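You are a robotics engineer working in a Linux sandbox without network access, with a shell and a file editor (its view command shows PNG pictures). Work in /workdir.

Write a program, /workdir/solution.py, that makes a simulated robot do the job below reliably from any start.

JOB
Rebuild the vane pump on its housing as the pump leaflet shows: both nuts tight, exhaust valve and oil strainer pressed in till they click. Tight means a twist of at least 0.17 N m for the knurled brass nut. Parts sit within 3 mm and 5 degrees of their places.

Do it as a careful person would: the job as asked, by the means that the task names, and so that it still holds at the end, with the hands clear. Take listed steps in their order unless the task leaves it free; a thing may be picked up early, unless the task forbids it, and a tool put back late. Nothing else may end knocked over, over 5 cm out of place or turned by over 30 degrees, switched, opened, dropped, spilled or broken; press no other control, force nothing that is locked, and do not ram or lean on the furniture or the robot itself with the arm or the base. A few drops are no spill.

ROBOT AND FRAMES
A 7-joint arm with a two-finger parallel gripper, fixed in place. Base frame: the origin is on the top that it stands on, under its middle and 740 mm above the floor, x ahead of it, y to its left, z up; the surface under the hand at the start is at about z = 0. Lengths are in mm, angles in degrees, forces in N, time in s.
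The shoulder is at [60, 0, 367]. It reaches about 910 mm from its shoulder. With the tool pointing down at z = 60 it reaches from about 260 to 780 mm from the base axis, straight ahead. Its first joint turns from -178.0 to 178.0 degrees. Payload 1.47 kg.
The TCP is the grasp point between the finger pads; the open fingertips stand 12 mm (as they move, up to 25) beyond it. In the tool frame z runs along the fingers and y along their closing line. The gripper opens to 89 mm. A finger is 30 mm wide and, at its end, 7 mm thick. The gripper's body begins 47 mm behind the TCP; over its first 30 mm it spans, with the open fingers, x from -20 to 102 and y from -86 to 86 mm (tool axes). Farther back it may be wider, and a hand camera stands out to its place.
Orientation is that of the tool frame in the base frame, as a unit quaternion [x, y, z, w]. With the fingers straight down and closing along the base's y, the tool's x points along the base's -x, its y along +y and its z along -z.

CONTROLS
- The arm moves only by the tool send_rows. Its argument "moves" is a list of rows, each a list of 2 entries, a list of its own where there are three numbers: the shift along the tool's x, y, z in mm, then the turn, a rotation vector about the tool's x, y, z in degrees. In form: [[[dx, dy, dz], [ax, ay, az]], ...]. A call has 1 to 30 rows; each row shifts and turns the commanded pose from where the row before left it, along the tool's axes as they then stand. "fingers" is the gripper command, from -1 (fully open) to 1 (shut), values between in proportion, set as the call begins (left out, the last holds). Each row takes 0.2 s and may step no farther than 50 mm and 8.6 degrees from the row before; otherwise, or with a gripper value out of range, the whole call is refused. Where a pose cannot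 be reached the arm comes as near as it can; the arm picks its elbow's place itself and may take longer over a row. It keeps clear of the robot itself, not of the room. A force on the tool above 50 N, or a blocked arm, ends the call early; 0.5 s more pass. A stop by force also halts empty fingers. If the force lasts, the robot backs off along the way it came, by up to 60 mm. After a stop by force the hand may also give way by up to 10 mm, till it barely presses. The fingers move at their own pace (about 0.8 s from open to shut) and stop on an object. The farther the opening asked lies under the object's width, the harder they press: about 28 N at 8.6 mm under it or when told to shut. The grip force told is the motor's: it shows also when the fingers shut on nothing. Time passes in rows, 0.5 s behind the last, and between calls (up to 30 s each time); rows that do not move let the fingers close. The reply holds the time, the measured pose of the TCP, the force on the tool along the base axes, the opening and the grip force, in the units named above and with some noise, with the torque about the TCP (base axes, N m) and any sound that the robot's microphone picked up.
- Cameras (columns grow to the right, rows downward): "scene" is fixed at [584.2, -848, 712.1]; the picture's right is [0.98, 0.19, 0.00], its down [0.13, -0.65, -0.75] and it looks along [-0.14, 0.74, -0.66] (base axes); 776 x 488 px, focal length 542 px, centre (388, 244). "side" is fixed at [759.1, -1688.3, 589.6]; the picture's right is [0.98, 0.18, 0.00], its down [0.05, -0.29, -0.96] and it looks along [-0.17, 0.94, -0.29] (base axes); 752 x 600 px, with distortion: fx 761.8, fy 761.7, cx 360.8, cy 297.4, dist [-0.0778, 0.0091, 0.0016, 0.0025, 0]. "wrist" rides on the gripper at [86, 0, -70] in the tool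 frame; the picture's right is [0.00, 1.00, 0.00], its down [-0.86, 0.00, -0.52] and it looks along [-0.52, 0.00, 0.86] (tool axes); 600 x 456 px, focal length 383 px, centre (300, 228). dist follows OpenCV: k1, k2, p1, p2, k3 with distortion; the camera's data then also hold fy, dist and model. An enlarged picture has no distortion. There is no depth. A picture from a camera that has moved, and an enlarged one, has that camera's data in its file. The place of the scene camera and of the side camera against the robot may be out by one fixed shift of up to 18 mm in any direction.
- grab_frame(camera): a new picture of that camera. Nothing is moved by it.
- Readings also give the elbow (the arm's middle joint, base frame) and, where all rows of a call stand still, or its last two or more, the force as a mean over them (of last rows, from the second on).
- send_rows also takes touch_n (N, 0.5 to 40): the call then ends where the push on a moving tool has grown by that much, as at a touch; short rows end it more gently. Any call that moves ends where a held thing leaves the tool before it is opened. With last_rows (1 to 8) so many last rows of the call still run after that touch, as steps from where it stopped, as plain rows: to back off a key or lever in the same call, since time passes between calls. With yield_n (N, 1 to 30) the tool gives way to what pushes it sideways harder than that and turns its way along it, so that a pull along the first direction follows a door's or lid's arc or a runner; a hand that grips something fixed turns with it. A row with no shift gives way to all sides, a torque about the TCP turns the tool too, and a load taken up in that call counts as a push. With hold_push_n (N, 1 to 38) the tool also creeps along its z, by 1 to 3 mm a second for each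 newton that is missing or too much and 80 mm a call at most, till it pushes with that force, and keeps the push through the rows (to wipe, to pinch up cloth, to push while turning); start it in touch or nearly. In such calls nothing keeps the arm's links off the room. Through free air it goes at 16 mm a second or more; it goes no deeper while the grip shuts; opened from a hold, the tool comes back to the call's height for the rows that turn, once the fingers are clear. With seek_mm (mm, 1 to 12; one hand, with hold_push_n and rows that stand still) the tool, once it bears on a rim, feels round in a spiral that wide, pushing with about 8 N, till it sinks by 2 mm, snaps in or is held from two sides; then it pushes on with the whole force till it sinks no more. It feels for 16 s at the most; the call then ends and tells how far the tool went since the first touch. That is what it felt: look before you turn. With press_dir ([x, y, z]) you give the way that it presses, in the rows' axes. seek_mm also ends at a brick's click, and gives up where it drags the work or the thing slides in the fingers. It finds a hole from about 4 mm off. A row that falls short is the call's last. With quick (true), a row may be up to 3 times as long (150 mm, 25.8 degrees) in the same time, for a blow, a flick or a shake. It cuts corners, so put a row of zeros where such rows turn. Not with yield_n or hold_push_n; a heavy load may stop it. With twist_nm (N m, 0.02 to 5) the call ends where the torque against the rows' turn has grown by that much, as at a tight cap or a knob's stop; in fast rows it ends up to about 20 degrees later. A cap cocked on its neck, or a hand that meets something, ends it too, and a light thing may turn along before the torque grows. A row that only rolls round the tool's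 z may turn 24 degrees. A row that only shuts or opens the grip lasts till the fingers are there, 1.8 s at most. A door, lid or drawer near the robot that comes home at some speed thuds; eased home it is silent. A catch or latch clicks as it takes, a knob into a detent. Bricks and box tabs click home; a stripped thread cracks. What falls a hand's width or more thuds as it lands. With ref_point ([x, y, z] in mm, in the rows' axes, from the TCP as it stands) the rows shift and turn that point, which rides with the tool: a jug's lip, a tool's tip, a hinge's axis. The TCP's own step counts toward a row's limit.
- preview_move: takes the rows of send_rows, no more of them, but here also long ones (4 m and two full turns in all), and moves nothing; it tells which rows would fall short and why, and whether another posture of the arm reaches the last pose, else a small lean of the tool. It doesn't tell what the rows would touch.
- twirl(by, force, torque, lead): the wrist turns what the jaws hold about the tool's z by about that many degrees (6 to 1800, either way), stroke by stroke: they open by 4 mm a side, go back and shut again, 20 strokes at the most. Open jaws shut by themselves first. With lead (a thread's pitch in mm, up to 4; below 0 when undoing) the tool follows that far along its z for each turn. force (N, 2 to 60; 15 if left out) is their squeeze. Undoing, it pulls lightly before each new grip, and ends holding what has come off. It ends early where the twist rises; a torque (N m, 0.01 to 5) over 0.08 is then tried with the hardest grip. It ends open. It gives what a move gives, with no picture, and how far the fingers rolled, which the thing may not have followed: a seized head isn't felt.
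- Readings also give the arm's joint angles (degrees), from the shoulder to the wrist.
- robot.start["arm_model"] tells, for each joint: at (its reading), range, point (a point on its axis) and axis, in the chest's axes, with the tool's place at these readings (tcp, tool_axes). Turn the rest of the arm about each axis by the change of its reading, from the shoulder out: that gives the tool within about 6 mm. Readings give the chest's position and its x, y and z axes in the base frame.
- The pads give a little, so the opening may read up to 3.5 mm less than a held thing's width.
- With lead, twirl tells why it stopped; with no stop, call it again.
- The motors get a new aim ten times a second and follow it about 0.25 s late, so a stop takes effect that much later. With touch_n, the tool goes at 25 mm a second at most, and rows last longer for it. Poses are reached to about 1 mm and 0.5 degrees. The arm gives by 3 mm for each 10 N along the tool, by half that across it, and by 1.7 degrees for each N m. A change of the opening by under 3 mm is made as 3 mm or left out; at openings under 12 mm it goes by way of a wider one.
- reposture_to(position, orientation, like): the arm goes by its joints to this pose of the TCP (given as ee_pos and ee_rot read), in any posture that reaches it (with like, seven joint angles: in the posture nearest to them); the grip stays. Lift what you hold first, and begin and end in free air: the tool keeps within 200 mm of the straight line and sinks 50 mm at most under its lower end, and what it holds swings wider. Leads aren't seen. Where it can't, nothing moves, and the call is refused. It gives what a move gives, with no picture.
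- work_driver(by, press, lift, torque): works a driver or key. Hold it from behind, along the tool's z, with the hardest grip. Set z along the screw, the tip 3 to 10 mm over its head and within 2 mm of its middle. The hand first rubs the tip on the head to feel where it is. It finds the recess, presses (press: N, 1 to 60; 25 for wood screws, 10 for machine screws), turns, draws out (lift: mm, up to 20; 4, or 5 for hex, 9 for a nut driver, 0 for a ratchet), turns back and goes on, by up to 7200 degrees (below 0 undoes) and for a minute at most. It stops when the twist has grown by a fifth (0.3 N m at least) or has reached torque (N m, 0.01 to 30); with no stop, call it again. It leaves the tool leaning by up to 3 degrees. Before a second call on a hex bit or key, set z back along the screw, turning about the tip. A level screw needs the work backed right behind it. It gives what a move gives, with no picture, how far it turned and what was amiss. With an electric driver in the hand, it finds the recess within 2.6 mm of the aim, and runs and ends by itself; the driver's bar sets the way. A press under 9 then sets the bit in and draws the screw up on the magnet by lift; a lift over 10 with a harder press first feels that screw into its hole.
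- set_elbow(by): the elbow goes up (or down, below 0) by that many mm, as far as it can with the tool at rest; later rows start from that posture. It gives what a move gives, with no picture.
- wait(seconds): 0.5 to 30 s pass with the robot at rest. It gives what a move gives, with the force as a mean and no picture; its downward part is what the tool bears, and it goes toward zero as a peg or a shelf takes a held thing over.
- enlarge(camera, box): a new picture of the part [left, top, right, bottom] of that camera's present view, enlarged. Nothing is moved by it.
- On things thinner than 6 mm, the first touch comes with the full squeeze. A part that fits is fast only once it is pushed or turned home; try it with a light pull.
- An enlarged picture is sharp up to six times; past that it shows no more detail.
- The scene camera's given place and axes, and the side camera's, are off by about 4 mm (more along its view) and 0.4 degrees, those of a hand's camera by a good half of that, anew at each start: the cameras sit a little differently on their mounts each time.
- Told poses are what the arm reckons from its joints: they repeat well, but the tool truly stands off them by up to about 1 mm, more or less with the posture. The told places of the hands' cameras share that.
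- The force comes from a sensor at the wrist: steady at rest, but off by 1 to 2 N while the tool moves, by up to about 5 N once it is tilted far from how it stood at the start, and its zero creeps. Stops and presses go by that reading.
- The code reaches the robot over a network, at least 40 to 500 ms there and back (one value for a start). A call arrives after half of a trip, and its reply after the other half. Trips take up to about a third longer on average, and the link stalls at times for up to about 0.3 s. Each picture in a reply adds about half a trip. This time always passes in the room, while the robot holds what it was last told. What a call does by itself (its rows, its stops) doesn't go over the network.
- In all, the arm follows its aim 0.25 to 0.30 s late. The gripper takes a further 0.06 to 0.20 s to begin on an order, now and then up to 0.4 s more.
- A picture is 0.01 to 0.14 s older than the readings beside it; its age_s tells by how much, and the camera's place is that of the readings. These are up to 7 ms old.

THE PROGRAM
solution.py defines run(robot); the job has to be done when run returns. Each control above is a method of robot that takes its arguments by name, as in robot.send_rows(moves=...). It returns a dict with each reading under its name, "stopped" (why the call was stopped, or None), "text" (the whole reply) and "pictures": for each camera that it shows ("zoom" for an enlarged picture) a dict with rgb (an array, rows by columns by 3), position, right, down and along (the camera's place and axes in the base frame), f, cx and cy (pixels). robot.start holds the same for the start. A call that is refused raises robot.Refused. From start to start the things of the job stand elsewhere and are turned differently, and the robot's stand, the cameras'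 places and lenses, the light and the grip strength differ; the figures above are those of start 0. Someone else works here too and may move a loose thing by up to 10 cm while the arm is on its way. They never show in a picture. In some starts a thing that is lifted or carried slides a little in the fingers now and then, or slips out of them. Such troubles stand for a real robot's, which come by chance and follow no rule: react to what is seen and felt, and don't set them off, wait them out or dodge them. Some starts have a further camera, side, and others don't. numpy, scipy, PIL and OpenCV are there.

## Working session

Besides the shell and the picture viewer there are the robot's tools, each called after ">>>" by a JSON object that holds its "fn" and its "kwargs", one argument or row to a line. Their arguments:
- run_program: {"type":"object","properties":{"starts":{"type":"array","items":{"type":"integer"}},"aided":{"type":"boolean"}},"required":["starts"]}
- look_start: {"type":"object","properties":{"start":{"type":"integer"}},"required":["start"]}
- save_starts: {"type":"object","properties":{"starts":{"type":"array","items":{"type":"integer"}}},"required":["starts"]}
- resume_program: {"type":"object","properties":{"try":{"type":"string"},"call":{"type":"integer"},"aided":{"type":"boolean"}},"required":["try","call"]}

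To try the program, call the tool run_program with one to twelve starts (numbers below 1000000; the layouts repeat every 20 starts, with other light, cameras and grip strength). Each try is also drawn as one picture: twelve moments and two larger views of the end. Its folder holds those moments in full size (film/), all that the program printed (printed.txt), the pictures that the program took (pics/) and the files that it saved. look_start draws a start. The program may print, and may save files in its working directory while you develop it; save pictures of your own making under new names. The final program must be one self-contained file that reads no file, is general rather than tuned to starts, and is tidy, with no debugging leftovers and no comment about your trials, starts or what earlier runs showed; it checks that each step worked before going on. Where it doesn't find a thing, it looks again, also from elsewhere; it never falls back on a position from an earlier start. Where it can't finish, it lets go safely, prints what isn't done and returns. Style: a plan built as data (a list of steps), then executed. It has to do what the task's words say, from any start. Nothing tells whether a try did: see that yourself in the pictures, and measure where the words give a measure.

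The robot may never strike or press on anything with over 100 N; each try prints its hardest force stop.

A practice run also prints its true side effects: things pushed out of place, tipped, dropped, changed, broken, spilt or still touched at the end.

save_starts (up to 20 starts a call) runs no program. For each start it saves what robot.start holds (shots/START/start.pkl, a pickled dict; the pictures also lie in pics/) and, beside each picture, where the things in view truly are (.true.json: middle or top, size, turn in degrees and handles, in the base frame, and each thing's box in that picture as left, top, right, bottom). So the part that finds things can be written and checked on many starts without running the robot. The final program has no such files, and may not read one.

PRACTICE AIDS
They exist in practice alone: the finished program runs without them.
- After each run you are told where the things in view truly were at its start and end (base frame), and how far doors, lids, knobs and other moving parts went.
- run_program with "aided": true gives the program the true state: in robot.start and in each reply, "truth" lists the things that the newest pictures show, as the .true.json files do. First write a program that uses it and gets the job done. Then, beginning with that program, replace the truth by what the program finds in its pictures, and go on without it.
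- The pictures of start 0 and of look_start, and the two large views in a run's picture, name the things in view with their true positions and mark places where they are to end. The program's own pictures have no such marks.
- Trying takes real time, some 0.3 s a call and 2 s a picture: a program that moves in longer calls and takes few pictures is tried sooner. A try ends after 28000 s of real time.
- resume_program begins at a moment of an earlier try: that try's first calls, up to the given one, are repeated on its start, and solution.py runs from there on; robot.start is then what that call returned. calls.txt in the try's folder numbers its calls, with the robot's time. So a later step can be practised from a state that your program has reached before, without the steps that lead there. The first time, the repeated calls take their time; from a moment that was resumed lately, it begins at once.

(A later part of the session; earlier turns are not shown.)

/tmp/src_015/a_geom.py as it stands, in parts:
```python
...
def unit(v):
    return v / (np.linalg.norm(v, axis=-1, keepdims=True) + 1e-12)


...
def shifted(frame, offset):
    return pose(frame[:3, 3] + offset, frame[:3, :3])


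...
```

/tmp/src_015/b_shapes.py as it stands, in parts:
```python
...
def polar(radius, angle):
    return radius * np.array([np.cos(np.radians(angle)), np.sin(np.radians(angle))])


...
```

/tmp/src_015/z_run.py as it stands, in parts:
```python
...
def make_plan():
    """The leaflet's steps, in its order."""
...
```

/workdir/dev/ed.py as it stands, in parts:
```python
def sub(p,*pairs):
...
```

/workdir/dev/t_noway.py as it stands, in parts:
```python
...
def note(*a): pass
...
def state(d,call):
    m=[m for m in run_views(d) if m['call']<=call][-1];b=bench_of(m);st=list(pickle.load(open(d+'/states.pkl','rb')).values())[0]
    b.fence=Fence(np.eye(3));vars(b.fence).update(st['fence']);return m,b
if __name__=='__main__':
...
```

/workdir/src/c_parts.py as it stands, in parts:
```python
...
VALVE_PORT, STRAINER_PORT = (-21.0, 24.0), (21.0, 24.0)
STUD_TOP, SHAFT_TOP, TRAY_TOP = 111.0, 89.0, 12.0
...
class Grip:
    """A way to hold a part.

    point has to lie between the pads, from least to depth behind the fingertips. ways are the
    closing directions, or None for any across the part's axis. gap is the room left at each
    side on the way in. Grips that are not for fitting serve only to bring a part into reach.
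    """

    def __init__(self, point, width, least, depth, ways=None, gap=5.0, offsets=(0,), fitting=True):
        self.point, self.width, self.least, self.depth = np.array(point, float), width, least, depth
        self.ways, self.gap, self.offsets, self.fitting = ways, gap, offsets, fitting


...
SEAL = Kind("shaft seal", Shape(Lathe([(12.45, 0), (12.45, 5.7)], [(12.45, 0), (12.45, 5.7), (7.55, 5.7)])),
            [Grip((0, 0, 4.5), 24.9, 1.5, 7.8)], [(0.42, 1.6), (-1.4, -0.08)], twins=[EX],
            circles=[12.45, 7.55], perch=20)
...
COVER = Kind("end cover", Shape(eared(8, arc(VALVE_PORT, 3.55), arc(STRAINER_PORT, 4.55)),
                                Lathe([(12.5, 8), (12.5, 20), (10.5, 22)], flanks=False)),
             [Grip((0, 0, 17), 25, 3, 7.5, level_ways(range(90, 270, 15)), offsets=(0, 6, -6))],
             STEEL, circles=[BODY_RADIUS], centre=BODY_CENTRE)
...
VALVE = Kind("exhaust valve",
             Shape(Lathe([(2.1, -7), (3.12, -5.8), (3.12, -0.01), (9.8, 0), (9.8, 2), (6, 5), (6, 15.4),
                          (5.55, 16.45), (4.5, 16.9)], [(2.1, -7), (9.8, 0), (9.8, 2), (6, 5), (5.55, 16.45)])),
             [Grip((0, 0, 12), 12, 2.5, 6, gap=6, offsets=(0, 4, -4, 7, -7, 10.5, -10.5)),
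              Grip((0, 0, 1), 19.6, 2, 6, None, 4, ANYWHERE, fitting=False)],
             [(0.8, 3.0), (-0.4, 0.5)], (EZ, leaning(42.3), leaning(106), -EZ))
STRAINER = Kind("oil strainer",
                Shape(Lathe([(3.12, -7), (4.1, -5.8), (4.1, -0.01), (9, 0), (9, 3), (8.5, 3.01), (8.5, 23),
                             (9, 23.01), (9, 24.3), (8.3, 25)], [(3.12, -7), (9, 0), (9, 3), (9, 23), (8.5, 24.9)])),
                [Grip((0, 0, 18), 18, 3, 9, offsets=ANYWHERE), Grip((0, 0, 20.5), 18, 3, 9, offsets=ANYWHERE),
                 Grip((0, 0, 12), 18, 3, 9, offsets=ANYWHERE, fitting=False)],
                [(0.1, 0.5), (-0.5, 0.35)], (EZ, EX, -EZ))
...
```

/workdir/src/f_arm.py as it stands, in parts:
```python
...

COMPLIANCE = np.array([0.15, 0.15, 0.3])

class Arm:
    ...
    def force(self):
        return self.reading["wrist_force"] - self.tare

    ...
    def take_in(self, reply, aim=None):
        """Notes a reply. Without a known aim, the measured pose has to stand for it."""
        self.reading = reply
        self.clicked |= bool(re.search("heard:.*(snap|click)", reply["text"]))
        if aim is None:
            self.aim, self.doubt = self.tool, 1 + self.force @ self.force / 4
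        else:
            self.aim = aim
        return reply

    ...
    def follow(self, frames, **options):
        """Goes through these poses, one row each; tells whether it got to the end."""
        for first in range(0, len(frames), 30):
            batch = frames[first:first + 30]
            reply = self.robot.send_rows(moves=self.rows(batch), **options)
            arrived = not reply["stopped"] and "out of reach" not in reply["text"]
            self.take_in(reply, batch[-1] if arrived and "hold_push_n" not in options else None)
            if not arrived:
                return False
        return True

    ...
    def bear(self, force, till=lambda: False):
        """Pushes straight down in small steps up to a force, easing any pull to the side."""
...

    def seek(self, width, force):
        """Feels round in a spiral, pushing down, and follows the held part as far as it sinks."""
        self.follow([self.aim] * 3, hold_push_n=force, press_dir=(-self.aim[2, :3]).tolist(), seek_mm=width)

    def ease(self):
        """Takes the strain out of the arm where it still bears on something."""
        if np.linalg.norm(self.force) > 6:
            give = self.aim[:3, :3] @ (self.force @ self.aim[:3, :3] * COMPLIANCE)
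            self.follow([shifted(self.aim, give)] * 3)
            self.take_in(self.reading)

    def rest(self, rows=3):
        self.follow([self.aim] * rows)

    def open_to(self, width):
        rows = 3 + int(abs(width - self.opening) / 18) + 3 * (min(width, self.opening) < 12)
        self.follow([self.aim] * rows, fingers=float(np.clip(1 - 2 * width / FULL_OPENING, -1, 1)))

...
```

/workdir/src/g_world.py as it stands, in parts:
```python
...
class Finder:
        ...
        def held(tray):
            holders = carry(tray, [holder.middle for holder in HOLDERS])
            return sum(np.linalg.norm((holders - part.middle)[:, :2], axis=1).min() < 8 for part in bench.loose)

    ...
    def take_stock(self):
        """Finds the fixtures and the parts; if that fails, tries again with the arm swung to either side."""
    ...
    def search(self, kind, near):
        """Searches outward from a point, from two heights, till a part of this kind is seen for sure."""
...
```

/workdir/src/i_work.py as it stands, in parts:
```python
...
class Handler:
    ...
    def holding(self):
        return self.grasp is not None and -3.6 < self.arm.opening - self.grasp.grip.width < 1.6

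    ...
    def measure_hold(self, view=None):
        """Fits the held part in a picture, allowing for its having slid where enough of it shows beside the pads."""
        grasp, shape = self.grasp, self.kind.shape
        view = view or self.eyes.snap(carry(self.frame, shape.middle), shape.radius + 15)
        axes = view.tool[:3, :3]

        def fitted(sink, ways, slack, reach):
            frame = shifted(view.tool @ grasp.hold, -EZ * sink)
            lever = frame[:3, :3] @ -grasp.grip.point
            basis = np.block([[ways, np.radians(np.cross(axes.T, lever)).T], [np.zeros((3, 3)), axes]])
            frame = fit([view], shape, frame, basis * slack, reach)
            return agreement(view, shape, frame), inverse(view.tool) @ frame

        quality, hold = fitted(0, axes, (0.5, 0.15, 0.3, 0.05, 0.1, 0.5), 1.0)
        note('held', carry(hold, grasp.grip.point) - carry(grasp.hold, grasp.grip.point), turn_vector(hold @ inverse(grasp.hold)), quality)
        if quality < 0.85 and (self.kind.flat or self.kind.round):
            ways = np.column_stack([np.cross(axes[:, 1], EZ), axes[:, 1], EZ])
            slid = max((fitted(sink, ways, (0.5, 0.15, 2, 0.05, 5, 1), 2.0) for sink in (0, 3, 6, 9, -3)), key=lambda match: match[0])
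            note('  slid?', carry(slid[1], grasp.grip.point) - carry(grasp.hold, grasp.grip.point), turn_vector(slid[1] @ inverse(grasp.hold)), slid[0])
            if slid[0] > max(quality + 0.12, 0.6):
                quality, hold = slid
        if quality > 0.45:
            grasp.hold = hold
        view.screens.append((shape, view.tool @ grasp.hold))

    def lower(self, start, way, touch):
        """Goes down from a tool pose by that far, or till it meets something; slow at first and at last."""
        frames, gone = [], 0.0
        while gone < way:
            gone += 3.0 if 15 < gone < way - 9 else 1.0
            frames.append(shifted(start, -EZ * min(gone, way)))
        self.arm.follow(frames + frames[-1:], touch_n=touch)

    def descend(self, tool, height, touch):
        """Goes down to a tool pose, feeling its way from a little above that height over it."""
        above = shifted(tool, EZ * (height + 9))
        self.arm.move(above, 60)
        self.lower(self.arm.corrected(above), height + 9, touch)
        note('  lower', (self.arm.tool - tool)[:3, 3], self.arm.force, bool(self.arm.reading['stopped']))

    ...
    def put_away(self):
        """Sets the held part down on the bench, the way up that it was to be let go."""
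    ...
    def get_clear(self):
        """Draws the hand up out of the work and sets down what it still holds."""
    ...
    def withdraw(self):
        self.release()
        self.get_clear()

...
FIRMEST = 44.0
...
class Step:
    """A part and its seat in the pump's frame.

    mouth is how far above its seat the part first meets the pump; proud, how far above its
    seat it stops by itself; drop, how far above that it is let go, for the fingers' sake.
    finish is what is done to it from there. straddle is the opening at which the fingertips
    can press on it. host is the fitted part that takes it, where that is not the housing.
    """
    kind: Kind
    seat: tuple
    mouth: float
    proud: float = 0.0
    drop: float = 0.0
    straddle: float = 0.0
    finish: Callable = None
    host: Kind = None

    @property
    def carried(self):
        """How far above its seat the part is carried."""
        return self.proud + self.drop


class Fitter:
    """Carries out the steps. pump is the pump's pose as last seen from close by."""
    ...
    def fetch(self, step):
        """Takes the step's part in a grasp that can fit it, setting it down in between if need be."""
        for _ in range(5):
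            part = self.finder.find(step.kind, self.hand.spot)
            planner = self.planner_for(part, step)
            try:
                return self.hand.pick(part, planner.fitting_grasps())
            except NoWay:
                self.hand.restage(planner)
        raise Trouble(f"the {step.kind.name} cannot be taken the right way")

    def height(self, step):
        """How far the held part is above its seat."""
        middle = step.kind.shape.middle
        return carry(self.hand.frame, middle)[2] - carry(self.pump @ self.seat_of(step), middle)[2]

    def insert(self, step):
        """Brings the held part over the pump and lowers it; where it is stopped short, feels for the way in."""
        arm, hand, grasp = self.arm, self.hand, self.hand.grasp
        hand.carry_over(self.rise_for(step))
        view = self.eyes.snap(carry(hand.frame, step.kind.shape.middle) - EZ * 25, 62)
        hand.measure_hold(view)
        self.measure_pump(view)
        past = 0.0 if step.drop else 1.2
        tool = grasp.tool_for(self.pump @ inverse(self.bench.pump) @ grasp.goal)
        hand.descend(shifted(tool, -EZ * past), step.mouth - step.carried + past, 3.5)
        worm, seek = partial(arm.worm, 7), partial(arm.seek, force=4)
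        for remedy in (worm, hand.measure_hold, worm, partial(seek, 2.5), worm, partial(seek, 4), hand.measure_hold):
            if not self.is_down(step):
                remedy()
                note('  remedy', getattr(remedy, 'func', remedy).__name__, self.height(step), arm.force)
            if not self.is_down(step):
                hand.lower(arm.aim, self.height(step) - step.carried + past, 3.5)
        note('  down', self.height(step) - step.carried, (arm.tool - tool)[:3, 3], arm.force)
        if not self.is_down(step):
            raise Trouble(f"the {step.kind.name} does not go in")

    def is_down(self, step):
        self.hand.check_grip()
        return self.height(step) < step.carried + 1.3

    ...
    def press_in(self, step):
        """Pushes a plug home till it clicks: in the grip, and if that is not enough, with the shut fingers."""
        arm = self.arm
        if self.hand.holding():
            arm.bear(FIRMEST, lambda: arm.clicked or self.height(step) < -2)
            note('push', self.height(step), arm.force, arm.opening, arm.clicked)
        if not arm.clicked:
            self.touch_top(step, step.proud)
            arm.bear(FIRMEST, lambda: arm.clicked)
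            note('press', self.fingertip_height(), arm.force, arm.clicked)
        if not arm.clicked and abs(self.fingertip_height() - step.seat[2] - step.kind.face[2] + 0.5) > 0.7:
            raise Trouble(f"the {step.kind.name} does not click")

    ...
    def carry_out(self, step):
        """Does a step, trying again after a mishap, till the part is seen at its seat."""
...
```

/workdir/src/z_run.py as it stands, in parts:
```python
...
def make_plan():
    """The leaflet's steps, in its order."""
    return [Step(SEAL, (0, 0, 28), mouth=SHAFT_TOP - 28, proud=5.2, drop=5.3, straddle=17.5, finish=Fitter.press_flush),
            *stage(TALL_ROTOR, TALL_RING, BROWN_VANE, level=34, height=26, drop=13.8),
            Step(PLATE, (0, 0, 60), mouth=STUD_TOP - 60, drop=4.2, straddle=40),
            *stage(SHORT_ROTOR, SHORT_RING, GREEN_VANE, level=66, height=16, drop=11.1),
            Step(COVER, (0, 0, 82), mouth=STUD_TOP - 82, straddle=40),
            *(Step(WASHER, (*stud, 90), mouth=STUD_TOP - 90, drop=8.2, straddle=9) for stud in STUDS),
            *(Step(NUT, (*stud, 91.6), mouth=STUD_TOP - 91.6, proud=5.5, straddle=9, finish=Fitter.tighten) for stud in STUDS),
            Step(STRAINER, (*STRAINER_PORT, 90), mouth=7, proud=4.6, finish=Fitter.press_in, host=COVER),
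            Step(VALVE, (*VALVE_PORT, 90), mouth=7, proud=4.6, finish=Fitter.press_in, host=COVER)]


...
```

View /workdir/v/m.png

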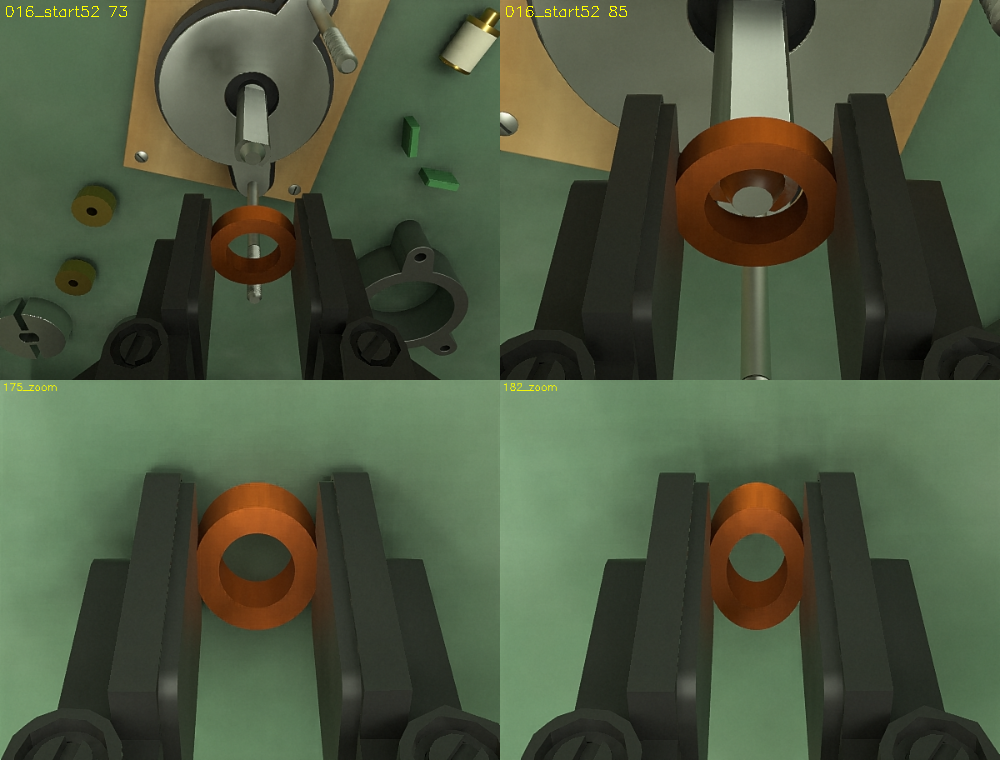

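```bash
cd /workdir && for d in runs/01[2-6]_*; do awk -v d=$(basename $d) '/===== shaft seal/{f=1} /===== tall rotor/{f=0} f&&/grasp shaft/{g=$0; sub(/.*24.9/,"",g); sub(/place.*/,"",g)} f&&/hover/{h=$0; sub(/.*hover/,"",h); sub(/\].*/,"]",h)} f&&/gripped/{n++; print d,n,g,h,$4,$5}' $d/log.txt; done | awk '$2>1 || $(NF-1)<24 || NR%6==0' | tr -s ' ' | cut -c1-150 | head -32
```

```text
013_start21 1 [ 0. 0. 22.29] pick 0.0 -30.0 [ 496.18 -217.09 22.86] 24.4 23.1
014_start21 1 [ 0. 0. 22.29] pick 0.0 -30.0 [ 496.25 -217.03 22.85] 24.4 23.3
014_start29 1 [ 0. 0. 22.29] pick 0.0 -30.0 [ 517.79 -244.92 22.85] 23.9 22.0
014_start37 1 [ 0. 0. 22.29] pick 0.0 -75.0 [ 187.88 -555.68 22.84] 24.1 22.6
015_start29 1 [ 0. 0. 17.09] pick 0.0 -30.0 [ 517.71 -244.92 22.85] 23.9 27.6
016_start43 1 [ 0. 0. 17.09] pick 0.0 -30.0 [ 489.61 -234.81 22.84] 24.8 23.1
016_start52 2 [ 0. 0. 21.33] pick 0.0 -15.0 [462.31 -90.13 2.92] 18.0 8.7
016_start52 3 [ 0. 0. 21.39] pick 0.0 -15.0 [461.98 -89.67 2.87] 18.0 8.2
016_start52 4 [ 0. 0. 21.37] pick 0.0 15.0 [462.15 -89.69 2.88] 18.0 8.1
016_start52 5 [ 0. 0. 21.39] pick 0.0 15.0 [461.95 -89.78 2.87] 18.0 8.4
016_start52 6 [ 0. 0. 21.38] pick 0.0 -45.0 [462.47 -89.69 2.88] 18.0 8.3
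016_start52 7 [ 0. 0. 21.38] pick 0.0 -45.0 [462.66 -89.76 2.88] 18.0 8.6
016_start52 8 [ 0. 0. 21.37] pick 0.0 45.0 [461.78 -90.81 2.88] 18.0 8.5
016_start52 9 [ 0. 0. 21.38] pick 0.0 45.0 [461.87 -90.9 2.87] 18.0 8.6
016_start52 10 [ 0. 0. 21.38] pick 0.0 -75.0 [462.5 -91.33 2.88] 17.7 9.5
016_start52 11 [ 0. 0. 21.38] pick 0.0 -75.0 [462.41 -91.33 2.88] 17.7 9.6
016_start52 12 [ 0. 0. 21.38] pick 0.0 75.0 [462.75 -91.77 2.87] 17.7 9.6
016_start53 2 [ 0. 0. 21.38] pick 0.0 -60.0 [ 294.18 -336.26 2.87] 17.1 8.9
016_start53 3 [ 0. 0. 21.39] pick 0.0 -60.0 [ 294.23 -336.29 2.85] 17.6 8.3
016_start53 4 [ 0. 0. 21.39] pick 0.0 -60.0 [ 231.82 -259.14 2.85] 17.6 7.7
016_start53 5 [ 0. 0. 21.39] pick 0.0 -60.0 [ 231.82 -259.08 2.85] 17.1 9.1
016_start53 6 [ 0. 0. 21.38] pick 0.0 -30.0 [ 231.22 -259.23 2.87] 17.6 8.2
016_start53 7 [ 0. 0. 21.39] pick 0.0 -30.0 [ 231.46 -259.64 2.84] 17.1 7.5
016_start53 8 [ 0. 0. 21.39] pick 0.0 -90.0 [ 231.4 -259.04 2.85] 17.1 8.4
016_start53 9 [ 0. 0. 21.39] pick 0.0 -90.0 [ 231.57 -259.02 2.86] 17.1 7.2
016_start53 10 [ 0. 0. 21.39] pick 0.0 -0.0 [ 230.83 -259.31 2.85] 17.1 7.7
016_start53 11 [ 0. 0. 21.39] pick 0.0 0.0 [ 230.89 -259.38 2.85] 17.6 7.7
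016_start58 1 [ 0. 0. 17.09] pick 0.0 -30.0 [ 429.15 -228.4 22.86] 23.9 23.4
```

```bash
cd /workdir && head -3 runs/017_start52/calls.txt | cut -c1-200; cat > solution.py <<'E'
import numpy as np
from scipy.spatial.transform import Rotation
def run(robot):
    z=[[0,0,0],[0,0,0]];R=Rotation.from_quat(robot.start['ee_rot']).as_matrix();p0=np.array(robot.start['ee_pos'])
    def p(t,r): print(t,r['ee_pos'],r['wrist_force'],r['opening'],r['grasp_force'],r['stopped'])
    def op(w): p(w,robot.send_rows(moves=[z]*6,fingers=1-2*w/88.9))
    def mv(d,n): p('mv',robot.send_rows(moves=[[(np.array(d)@R/n).tolist(),[0,0,0]]]*n+[z]*3))
    p('start',robot.start)
    op(35);mv((0,0,1.0),1)
    for w in (24.2,23.6,23.0):
        op(w);mv((0,0,4),4);robot.enlarge(camera='wrist',box=[184,227,415,402]);mv((0,0,-4),4);op(35)
    op(22);mv((0,0,50),10);mv((596.5-462.3,16.0+90.1,0),12);mv((0,0,-29.7),12);op(35)
    robot.enlarge(camera='wrist',box=[184,227,415,402])
    op(15);op(35);mv((0,0,-4.5),4);op(15);mv((0,0,30),10);op(11)
    robot.enlarge(camera='wrist',box=[184,227,415,402])
E
grep -n "gripped 18.0 8.7" runs/016_start52/log.txt
```

```text
1 0.2 s grab_frame
2 6.0 s preview_move
3 10.4 s send_rows
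199:[142 302s] gripped 18.0 8.7 [-1.2 -0.4  3.1] err [ 0.51  0.4  -0.09]
```

>>> {"fn": "resume_program", "kwargs": {
  "try": "016_start52",
  "call": 142
}}

```text
start 52: the program ran to its end; ended at 368 s after 30 calls; force stops 0; side effects: vp seal is still touched; picture: runs/018_start52/film.png
truly, at the start (base frame, mm): orange shaft seal middle [596.0, 16.0, 23.0], turned -14.0 degrees; tall slotted rotor middle [167.0, 124.0, 13.0], turned -7.0 degrees; tall stator ring middle [276.0, -48.0, 13.0], turned 37.0 degrees; tall brown vane middle [596.0, 76.0, 25.0], turned 76.0 degrees; tall brown vane middle [634.0, 66.0, 25.0], turned 76.0 degrees; short slotted rotor middle [165.0, 210.0, 8.0], turned 19.0 degrees; short stator ring middle [57.0, 280.0, 8.0], turned -101.0 degrees; short green vane middle [375.0, -28.0, 8.0], turned 92.0 degrees; short green vane middle [398.0, 2.0, 8.0], turned -160.0 degrees; flat middle plate middle [724.0, 196.0, 15.0], turned -8.0 degrees; black end cover middle [556.0, 228.0, 11.0], turned 2.0 degrees; small steel washer middle [664.0, -1.0, 21.0], turned -14.0 degrees; small steel washer middle [723.0, -15.0, 21.0], turned -14.0 degrees; knurled brass nut middle [234.0, 181.0, 8.0], turned 171.0 degrees; knurled brass nut middle [302.0, 173.0, 8.0], turned -46.0 degrees; red exhaust valve middle [516.0, 50.0, 9.0], turned 140.0 degrees
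truly, at the end (base frame, mm): orange shaft seal middle [595.0, 15.0, 53.0], turned 0.0 degrees; tall slotted rotor middle [167.0, 124.0, 13.0], turned -7.0 degrees; tall stator ring middle [276.0, -48.0, 13.0], turned 37.0 degrees; tall brown vane middle [596.0, 76.0, 25.0], turned 76.0 degrees; tall brown vane middle [634.0, 66.0, 25.0], turned 76.0 degrees; short slotted rotor middle [165.0, 210.0, 8.0], turned 19.0 degrees; short stator ring middle [57.0, 280.0, 8.0], turned -101.0 degrees; short green vane middle [375.0, -28.0, 8.0], turned 92.0 degrees; short green vane middle [398.0, 2.0, 8.0], turned -160.0 degrees; flat middle plate middle [724.0, 196.0, 15.0], turned -8.0 degrees; black end cover middle [556.0, 228.0, 11.0], turned 2.0 degrees; small steel washer middle [664.0, -1.0, 21.0], turned -14.0 degrees; small steel washer middle [723.0, -15.0, 21.0], turned -14.0 degrees; knurled brass nut middle [234.0, 181.0, 8.0], turned 171.0 degrees; knurled brass nut middle [302.0, 173.0, 8.0], turned -46.0 degrees; red exhaust valve middle [516.0, 50.0, 9.0], turned 140.0 degrees
start [461.9, -90.1, 25.5] [-1.1, -0.7, 3.9] 18.0 8.3 None
35 [462.0, -90.0, 24.7] [0.1, 0.5, 2.0] 34.9 0.1 None
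mv [461.9, -90.1, 24.7] [0.1, -0.3, 0.8] 34.9 0.0 None
24.2 [462.2, -90.0, 25.3] [0.6, 0.2, 2.5] 24.0 0.5 None
mv [461.6, -90.1, 29.4] [0.1, -0.5, 0.3] 24.0 0.7 None
mv [461.6, -90.0, 25.8] [0.1, -0.5, 0.4] 24.0 0.4 None
35 [461.7, -90.0, 25.4] [-0.1, -0.3, 0.6] 34.9 0.0 None
23.6 [461.8, -90.0, 25.4] [0.4, -0.3, 0.8] 24.0 0.4 None
mv [462.0, -90.2, 28.8] [0.0, -0.3, 0.5] 24.0 0.1 None
mv [462.2, -90.2, 25.3] [0.2, -0.3, 0.9] 24.0 0.2 None
35 [462.1, -90.2, 25.3] [0.1, -0.2, 0.6] 34.9 0.0 None
23.0 [462.3, -90.3, 25.7] [0.3, -0.2, 2.0] 23.6 1.7 None
mv [461.6, -90.1, 28.8] [0.2, -0.3, 0.7] 23.6 1.8 None
mv [461.5, -90.2, 25.6] [0.0, -0.1, 1.8] 23.6 1.8 None
35 [461.5, -90.2, 25.5] [0.3, 0.1, 0.7] 35.2 0.0 None
22 [461.5, -90.2, 25.5] [0.4, -0.1, 0.9] 21.2 2.7 None
mv [461.3, -90.0, 74.9] [0.0, 0.0, 0.6] 21.2 2.8 None
mv [595.8, 15.8, 75.1] [0.2, 0.0, 0.7] 21.2 2.6 None
mv [596.3, 15.7, 45.4] [0.2, -0.1, 0.8] 24.0 6.2 None
35 [596.3, 15.7, 45.4] [0.0, 0.0, 0.6] 34.9 0.1 None
15 [596.3, 15.7, 45.4] [0.2, -0.1, 0.8] 24.0 24.0 None
35 [596.3, 15.7, 45.4] [0.1, -0.2, 0.6] 35.2 0.1 None
mv [596.0, 15.8, 40.6] [-0.1, -0.3, 0.7] 35.2 0.0 None
15 [596.0, 15.8, 40.6] [-0.1, -0.3, 0.8] 23.6 27.0 None
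mv [595.7, 15.2, 70.5] [0.2, 0.1, 0.3] 23.6 27.7 None
11 [595.7, 15.2, 70.5] [0.3, 0.2, 0.3] 23.6 27.1 None
```

```bash
cd /workdir; for d in runs/016_start{40,42,43,50,51,55} runs/015_start{21,28}; do echo "== $d"; awk '/===== exhaust/{f=1} f' $d/log.txt | grep -E "lower|remedy|down|bear|push|press|heard|two sides|grasp" | tail -13 | sed 's/send_rows//; s/the commanded.*//; s/the tool went since the first touch//' | tr -s ' ' | cut -d' ' -f3- | cut -c1-100; done
```

```text
== runs/016_start40
grasp exhaust valve 12 [-7. 0. 19.24] pick 0.0 -154.44 place 63.7 -40.0
lower [ 0.45 -0.48 -0.05] [0.5 0. 0.6] True
grasp exhaust valve 12 [ 4. 0. 18.92] pick 32.0 -41.08 place 10.3 -89.56
lower [ 0.28 -0.66 2.22] [ 0.3 -0.1 0.2] True
down 1.01 [ 0.28 -0.66 1.02] [ 0.3 -0.1 0.2]
bear [ 0.1 0. -0.5] [ 0.04 -0.01 -2.5 ] [-1.8 -0.1 5.7] 11.6
bear [ 0.2 0.3 -1.9] [-0.23 -0.02 -5. ] [-3.1 -0.1 9. ] 11.6
bear [-0.1 0.2 -2.7] [-0.7 -0.19 -7.5 ] [-2.7 -0.2 11.5] 11.6
> heard: snap
bear [-0.3 0.3 -6. ] [ -0.98 -0.31 -10. ] [-2.6 0.1 11. ] 11.6
push -0.37 [-2.6 0.1 11. ] 11.6 True
== runs/016_start42
lower [ 0.14 -0.19 2.52] [0.1 0.3 0.4] True
remedy worm 5.93 [-0.7 0.1 7.5]
remedy measure_hold 6.41 [-0.5 -0.2 0.4]
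remedy worm 6.71 [-0.9 -0.1 7.4]
> : [0.9, -1.7, 0.0] | stopped in row 3: it sank and bears again, or is held from two sides; 
remedy seek 5.61 [ 2.1 -2. 1.5]
down 1.01 [ 0.28 -0.88 0.5 ] [ 2.1 -2. 1.5]
bear [ 0.1 0. -0.5] [ 0.25 -0.24 -2.5 ] [ 0.2 -2.9 6.3] 11.6
bear [ 0.1 0. -2.2] [ 0.23 -0.59 -5. ] [-0.7 -3.7 9. ] 11.6
bear [ 0.1 -0.1 -2.5] [ 0.09 -1.03 -7.5 ] [-1. -3.8 12.1] 11.6
> heard: snap
bear [ 0. 0.3 -5.2] [ -0.08 -1.44 -10. ] [-1.7 -2.3 11.3] 11.6
push 0.4 [-1.7 -2.3 11.3] 11.6 True
== runs/016_start43
lower [0.05 0.15 1.97] [0.3 0.2 0.2] True
grasp exhaust valve 12 [ 0. 0. 18.92] pick 24.0 1.75 place 18.3 75.26
lower [-0.28 0.06 3.8 ] [-0.5 -0.4 1. ] True
remedy worm 6.22 [ 0.7 -0.7 3.9]
remedy measure_hold 6.62 [ 1.6 -0.4 1.9]
remedy worm 5.81 [ 0. -0.4 6.4]
down 1.21 [-0.15 0.03 1.25] [ 0. -0.4 6.4]
bear [ 0.1 0. -0.5] [ 1.13 0.75 -4.24] [-2.9 1.1 13.1] 11.6
bear [-0.2 0. -1.8] [ 0.73 0.88 -6.74] [-2.6 -0.6 15.8] 11.6
bear [ 0. 0.2 -2.3] [ 0.52 0.81 -9.24] [-4.5 0.8 20.6] 11.6
> heard: snap
bear [ 0.1 -0.2 -6. ] [ -0.02 0.8 -11.74] [-3.8 -1.1 18.7] 11.6
push -0.18 [-3.8 -1.1 18.7] 11.6 True
== runs/016_start50
lower [ 0.33 -0.39 3.02] [-0.2 0.3 0.2] True
remedy worm 6.42 [-1.8 0.4 9. ]
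remedy measure_hold 6.56 [-0.2 0.1 0.1]
remedy worm 6.66 [-0.4 0.4 5.9]
remedy seek 6.06 [ 2. -1.2 3.2]
down 0.96 [-0.5 0.68 0.82] [0.5 0.2 1.7]
bear [ 0.2 -0.2 -0.7] [ 0.06 0.02 -2.5 ] [-2.1 0.4 6.5] 11.5
bear [ 0.2 0.1 -1.4] [-0.29 0.17 -5. ] [-3.6 0.4 10.5] 11.5
bear [ 0.1 -0.2 -2.7] [-0.82 0.17 -7.5 ] [-3.1 0.2 13.6] 11.5
bear [ 0. 0. -3.5] [ -1.25 0.29 -10. ] [-4.3 0.4 17. ] 11.5
> heard: snap
bear [ 0.2 0. -6.9] [ -1.76 0.34 -12.5 ] [-3.2 0.1 14.7] 11.5
push -1.34 [-3.2 0.1 14.7] 11.5 True
== runs/016_start51
remedy worm 6.46 [-0.6 -0.1 6.9]
remedy measure_hold 6.53 [0.2 0.2 0.9]
remedy worm 6.33 [-0.4 -0.2 7.3]
> : [-0.2, 0.4, 0.0] | stopped in row 3: it sank and bears again, or is held from two sides; 
remedy seek 6.64 [ 0.5 -0.1 1.7]
down 1.24 [-1.19 -0.18 1.17] [ 0.2 -0.3 1.9]
bear [ 0.2 0.2 -0.6] [ 0.02 -0.04 -2.5 ] [-1.4 -1.4 6.2] 11.5
bear [ 0.1 0.1 -1.1] [-0.24 -0.3 -5. ] [-1.7 -1.6 9.8] 11.5
bear [ 0. -0.1 -2.6] [-0.5 -0.55 -7.5 ] [-2.8 -2.3 12.6] 11.5
bear [ 0.1 0.2 -3.5] [ -0.83 -0.77 -10. ] [-4.1 -3.3 16.4] 11.5
> heard: snap
bear [-0.1 0.5 -6.6] [ -1.38 -1.27 -12.5 ] [-1.9 -1.1 13.2] 11.5
push -0.76 [-1.9 -1.1 13.2] 11.5 True
== runs/016_start55
lower [ 0.37 -0.39 2.52] [-0.4 0.1 0.3] True
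grasp exhaust valve 12 [ 0. 0. 18.92] pick 32.0 -93.75 place 10.3 90.3
lower [-0.31 -0.2 4.22] [-0.3 -0.3 0.8] True
remedy worm 5.93 [-0.4 -0.9 4.8]
remedy measure_hold 6.55 [-0.4 -0.6 2.3]
remedy worm 5.85 [-0.4 -0.2 6.2]
down 1.25 [-0.36 -0.17 0.94] [-0.4 -0.2 6.2]
bear [ 0.3 0.4 -0.7] [-0.01 -0.45 -4.3 ] [-3.1 0.2 12.8] 11.7
bear [ 0.2 0.2 -1.9] [-0.54 -0.63 -6.8 ] [-2.2 1.4 13.7] 11.7
bear [ 0.4 0.3 -2.4] [-0.9 -0.56 -9.3 ] [-3.7 -0.4 18.1] 11.7
> heard: snap
bear [ 0.1 -0.2 -6. ] [ -1.54 -0.76 -11.8 ] [-0.7 0.5 14.4] 11.7
push -0.15 [-0.7 0.5 14.4] 11.7 True
== runs/015_start21
grasp exhaust valve 12 [-7. 0. 19.24] pick 0.0 -152.11 place 63.7 -40.0
lower [ 0.58 -0.21 -0.32] [ 0.3 -0.1 -0.3] False
grasp exhaust valve 12 [ 4. 0. 18.92] pick 32.0 -35.22 place 10.3 -89.95
lower [-0.19 -0.12 2.4 ] [-0.3 0.3 0.3] True
down 1.18 [-0.19 -0.12 1.2 ] [-0.3 0.3 0.3]
bear [ 0. 0.1 -0.5] [-0.04 0.04 -2.5 ] [-2. 0.3 4.3] 11.6
bear [-0.1 0.2 -1.7] [-0.28 0.02 -5. ] [-3.4 0.5 7.4] 11.6
> heard: snap
bear [ 0.1 0.2 -4.7] [-0.63 -0.02 -7.5 ] [-3.1 0.2 8. ] 11.6
push 1.12 [-3.1 0.2 8. ] 11.6 True
== runs/015_start28
grasp exhaust valve 12 [-7. 0. 19.24] pick 0.0 42.28 place 63.7 -0.0
lower [-0.67 -0.43 4.94] [-0.5 -0.1 0.7] True
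grasp exhaust valve 12 [ 4. 0. 18.92] pick 32.0 0.35 place 10.3 -45.19
lower [ 0.3 -0.03 4.42] [ 0.8 -0.1 0.1] True
remedy worm 6.23 [-0.9 -1.4 5.1]
remedy measure_hold 6.32 [-0.2 -0.6 2.6]
remedy worm 5.52 [0.6 0.5 5.7]
down 0.92 [ 0.16 -0.22 1.3 ] [0.6 0.5 5.7]
bear [ 0. 0.3 -0.5] [-0.72 -0.9 -5.16] [-1.5 -2.1 10.1] 11.5
bear [ 0.1 0. -1.9] [-0.9 -1.3 -7.66] [-2.5 -1.3 12.7] 11.5
> heard: snap
bear [-0.1 0.2 -5.5] [ -1.25 -1.45 -10.16] [-1.2 -1.4 10.4] 11.5
push 0.04 [-1.2 -1.4 10.4] 11.5 True
```

```bash
cd /workdir && cp -r src /tmp/src_018 && python3 - <<'E'
exec(open('/workdir/dev/ed.py').read())
sub('f_arm.py',
("""            self.take_in(reply, batch[-1] if arrived and "hold_push_n" not in options else None)
            if not arrived:
""","""            way = unit((batch[-1] - batch[0])[:3, 3])
            on_line = "row's line" in reply["text"] and way.any()
            self.take_in(reply, batch[-1] if on_line or arrived and "hold_push_n" not in options else None)
            if on_line:
                self.aim = shifted(self.aim, way * (way @ (self.tool - self.aim)[:3, 3]))
            if not arrived:
"""),
("""        self.clicked |= bool(re.search("heard:.*(snap|click)", reply["text"]))
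""","""        for sound in re.findall("snap|click|pop", "".join(re.findall("heard:.*", reply["text"]))):
            self.clicked = sound != "pop"
"""),
("""    def seek(self, width, force):""",'''    def peck(self, pitch):
        """Tries light touches on a spiral round the place where the tool was stopped, till it sinks."""
        centre = shifted(self.aim, EZ * (self.tool - self.aim)[2, 3])
        for count in range(1, 17):
            aside = polar(pitch * np.sqrt(count), 137.5 * count)
            self.follow([shifted(self.aim, EZ * 2.5), *(shifted(centre, (*aside, z)) for z in (1.5, 1.2, 0.3, -0.5, -1.2, -1.2))])
            note('    peck', (self.tool - centre)[:3, 3] @ centre[:3, :3], self.force)
            if (centre - self.tool)[2, 3] > 0.6 and self.force[2] < 1.5:
                return
        self.follow([shifted(self.aim, EZ * 2.5)] + [shifted(centre, EZ)] * 2)

    def seek(self, width, force):'''),
(("        if np.linalg.norm(self.force) > 6:","    def rest("),'''        for _ in range(5):
            if np.linalg.norm(self.force) > 5:
                give = self.aim[:3, :3] @ (self.force @ self.aim[:3, :3] * COMPLIANCE)
                self.follow([shifted(self.aim, give)] * 3)

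'''),
("COMPLIANCE = np.array([0.15, 0.15, 0.3])","COMPLIANCE = np.array([0.2, 0.2, 0.35])"),
(("    def rest(self, rows=3):","    def open_to"),""),
)
sub('c_parts.py',
("""    side on the way in. Grips that are not for fitting serve only to bring a part into reach.
""","""    side on the way in. Grips that are not for fitting serve only to bring a part into reach.
    give is how far the opening may read under the width while the part is held.
"""),
("offsets=(0,), fitting=True):","offsets=(0,), fitting=True, give=3.6):"),
("self.ways, self.gap, self.offsets, self.fitting = ways, gap, offsets, fitting","self.ways, self.gap, self.offsets, self.fitting, self.give = ways, gap, offsets, fitting, give"),
("[Grip((0, 0, 4.5), 24.9, 1.5, 7.8)]","[Grip((0, 0, 4.5), 24.9, 1.5, 7.8, give=8.8)]"))
sub('i_work.py',
("-3.6 < self.arm.opening - self.grasp.grip.width < 1.6","-1.6 < self.grasp.grip.width - self.arm.opening < self.grasp.grip.give"),
("        if quality > 0.45:\n            grasp.hold = hold","        if quality > 0.45 and grasp.grip.width - self.arm.opening < 3.6:\n            grasp.hold = hold"),
(("    def lower(self, start, way, touch):","    def descend("),'''    def lower(self, start, way, touch):
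        """Goes down from a tool pose by that far, or till it meets something; the lighter the touch, the slower at first and at last."""
        frames, gone = [], 0.0
        while gone < way:
            gone += 3.0 if 15 < gone < way - 9 else min(1.0, touch / 2)
            frames.append(shifted(start, -EZ * min(gone, way)))
        self.arm.follow(frames + frames[-1:], touch_n=touch)

'''),
("    can press on it. host is the fitted part that takes it, where that is not the housing.\n","    can press on it. host is the fitted part that takes it, where that is not the housing.\n    push is the force with which it may be worked in; without, it is only tried with light touches.\n"),
("    host: Kind = None\n","    host: Kind = None\n    push: float = 7.0\n"),
(("        hand.descend(shifted(tool, -EZ * past)","            if not self.is_down(step):\n                remedy()"),'''        touch = 3.5 if step.push else 1.2
        hand.descend(shifted(tool, -EZ * past), step.mouth - step.carried + past, touch)
        for remedy in self.remedies(step):
'''),
("hand.lower(arm.aim, self.height(step) - step.carried + past, 3.5)","hand.lower(arm.aim, self.height(step) - step.carried + past, max(touch, 2))"),
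("    def is_down(self, step):",'''    def remedies(self, step):
        """What to try, in this order, when the held part stops short of its seat."""
        arm, look = self.arm, self.hand.measure_hold
        worm, peck = partial(arm.worm, step.push), partial(arm.peck, 0.3)
        if not step.push:
            return peck, peck, look, partial(arm.peck, 0.5), peck, peck, look
        return worm, look, worm, partial(arm.seek, 2.5, 4), worm, partial(arm.seek, 4, 4), look

    def is_down(self, step):'''),
("""            arm.bear(FIRMEST, lambda: arm.clicked or self.height(step) < -2)
            note('push', self.height(step), arm.force, arm.opening, arm.clicked)
""","""            arm.bear(26, lambda: arm.clicked or self.height(step) < -2)
            note('push', self.height(step), arm.force, arm.opening, arm.clicked)
            self.hand.withdraw()
"""),
)
sub('z_run.py',
("""    return [Step(SEAL, (0, 0, 28), mouth=SHAFT_TOP - 28, proud=5.2, drop=5.3, straddle=17.5, finish=Fitter.press_flush),""",
 """    return [Step(SEAL, (0, 0, 28), mouth=57, proud=5.2, drop=5.3, straddle=17.5, finish=Fitter.press_flush, push=0),"""),
("Step(STRAINER, (*STRAINER_PORT, 90), mouth=7, proud=4.6, finish=Fitter.press_in, host=COVER)","Step(STRAINER, (*STRAINER_PORT, 90), mouth=7, proud=4.2, finish=Fitter.press_in, host=COVER)"),
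("Step(VALVE, (*VALVE_PORT, 90), mouth=7, proud=4.6, finish=Fitter.press_in, host=COVER)","Step(VALVE, (*VALVE_PORT, 90), mouth=7, proud=4.6, finish=Fitter.press_in, host=COVER, push=15)"))
E
grep -n "\.rest(" src/*.py; sed -i 's/Fence(np.eye(3))/Fence(np.eye(3),np.eye(4))/' dev/resume.sh dev/t_noway.py
cat > /tmp/sealtest.py <<'E'
def _run(robot):
    plan=make_plan();f=Fitter(robot,[SEAL]);f.finder.take_stock();h=f.hand;h.spot,f.pump=f.bench.pump[:3,3],f.bench.pump
    if int(abs(robot.start['ee_pos'][0])*10)%2==0:
        note('DETOUR');f.fetch(plan[0]);h.put_away()
    note('=====','shaft seal',f);f.carry_out(plan[0]);h.get_clear();print('seal ok')
E
python3 dev/build.py /tmp/sealtest.py
```

```text
2476 lines
```

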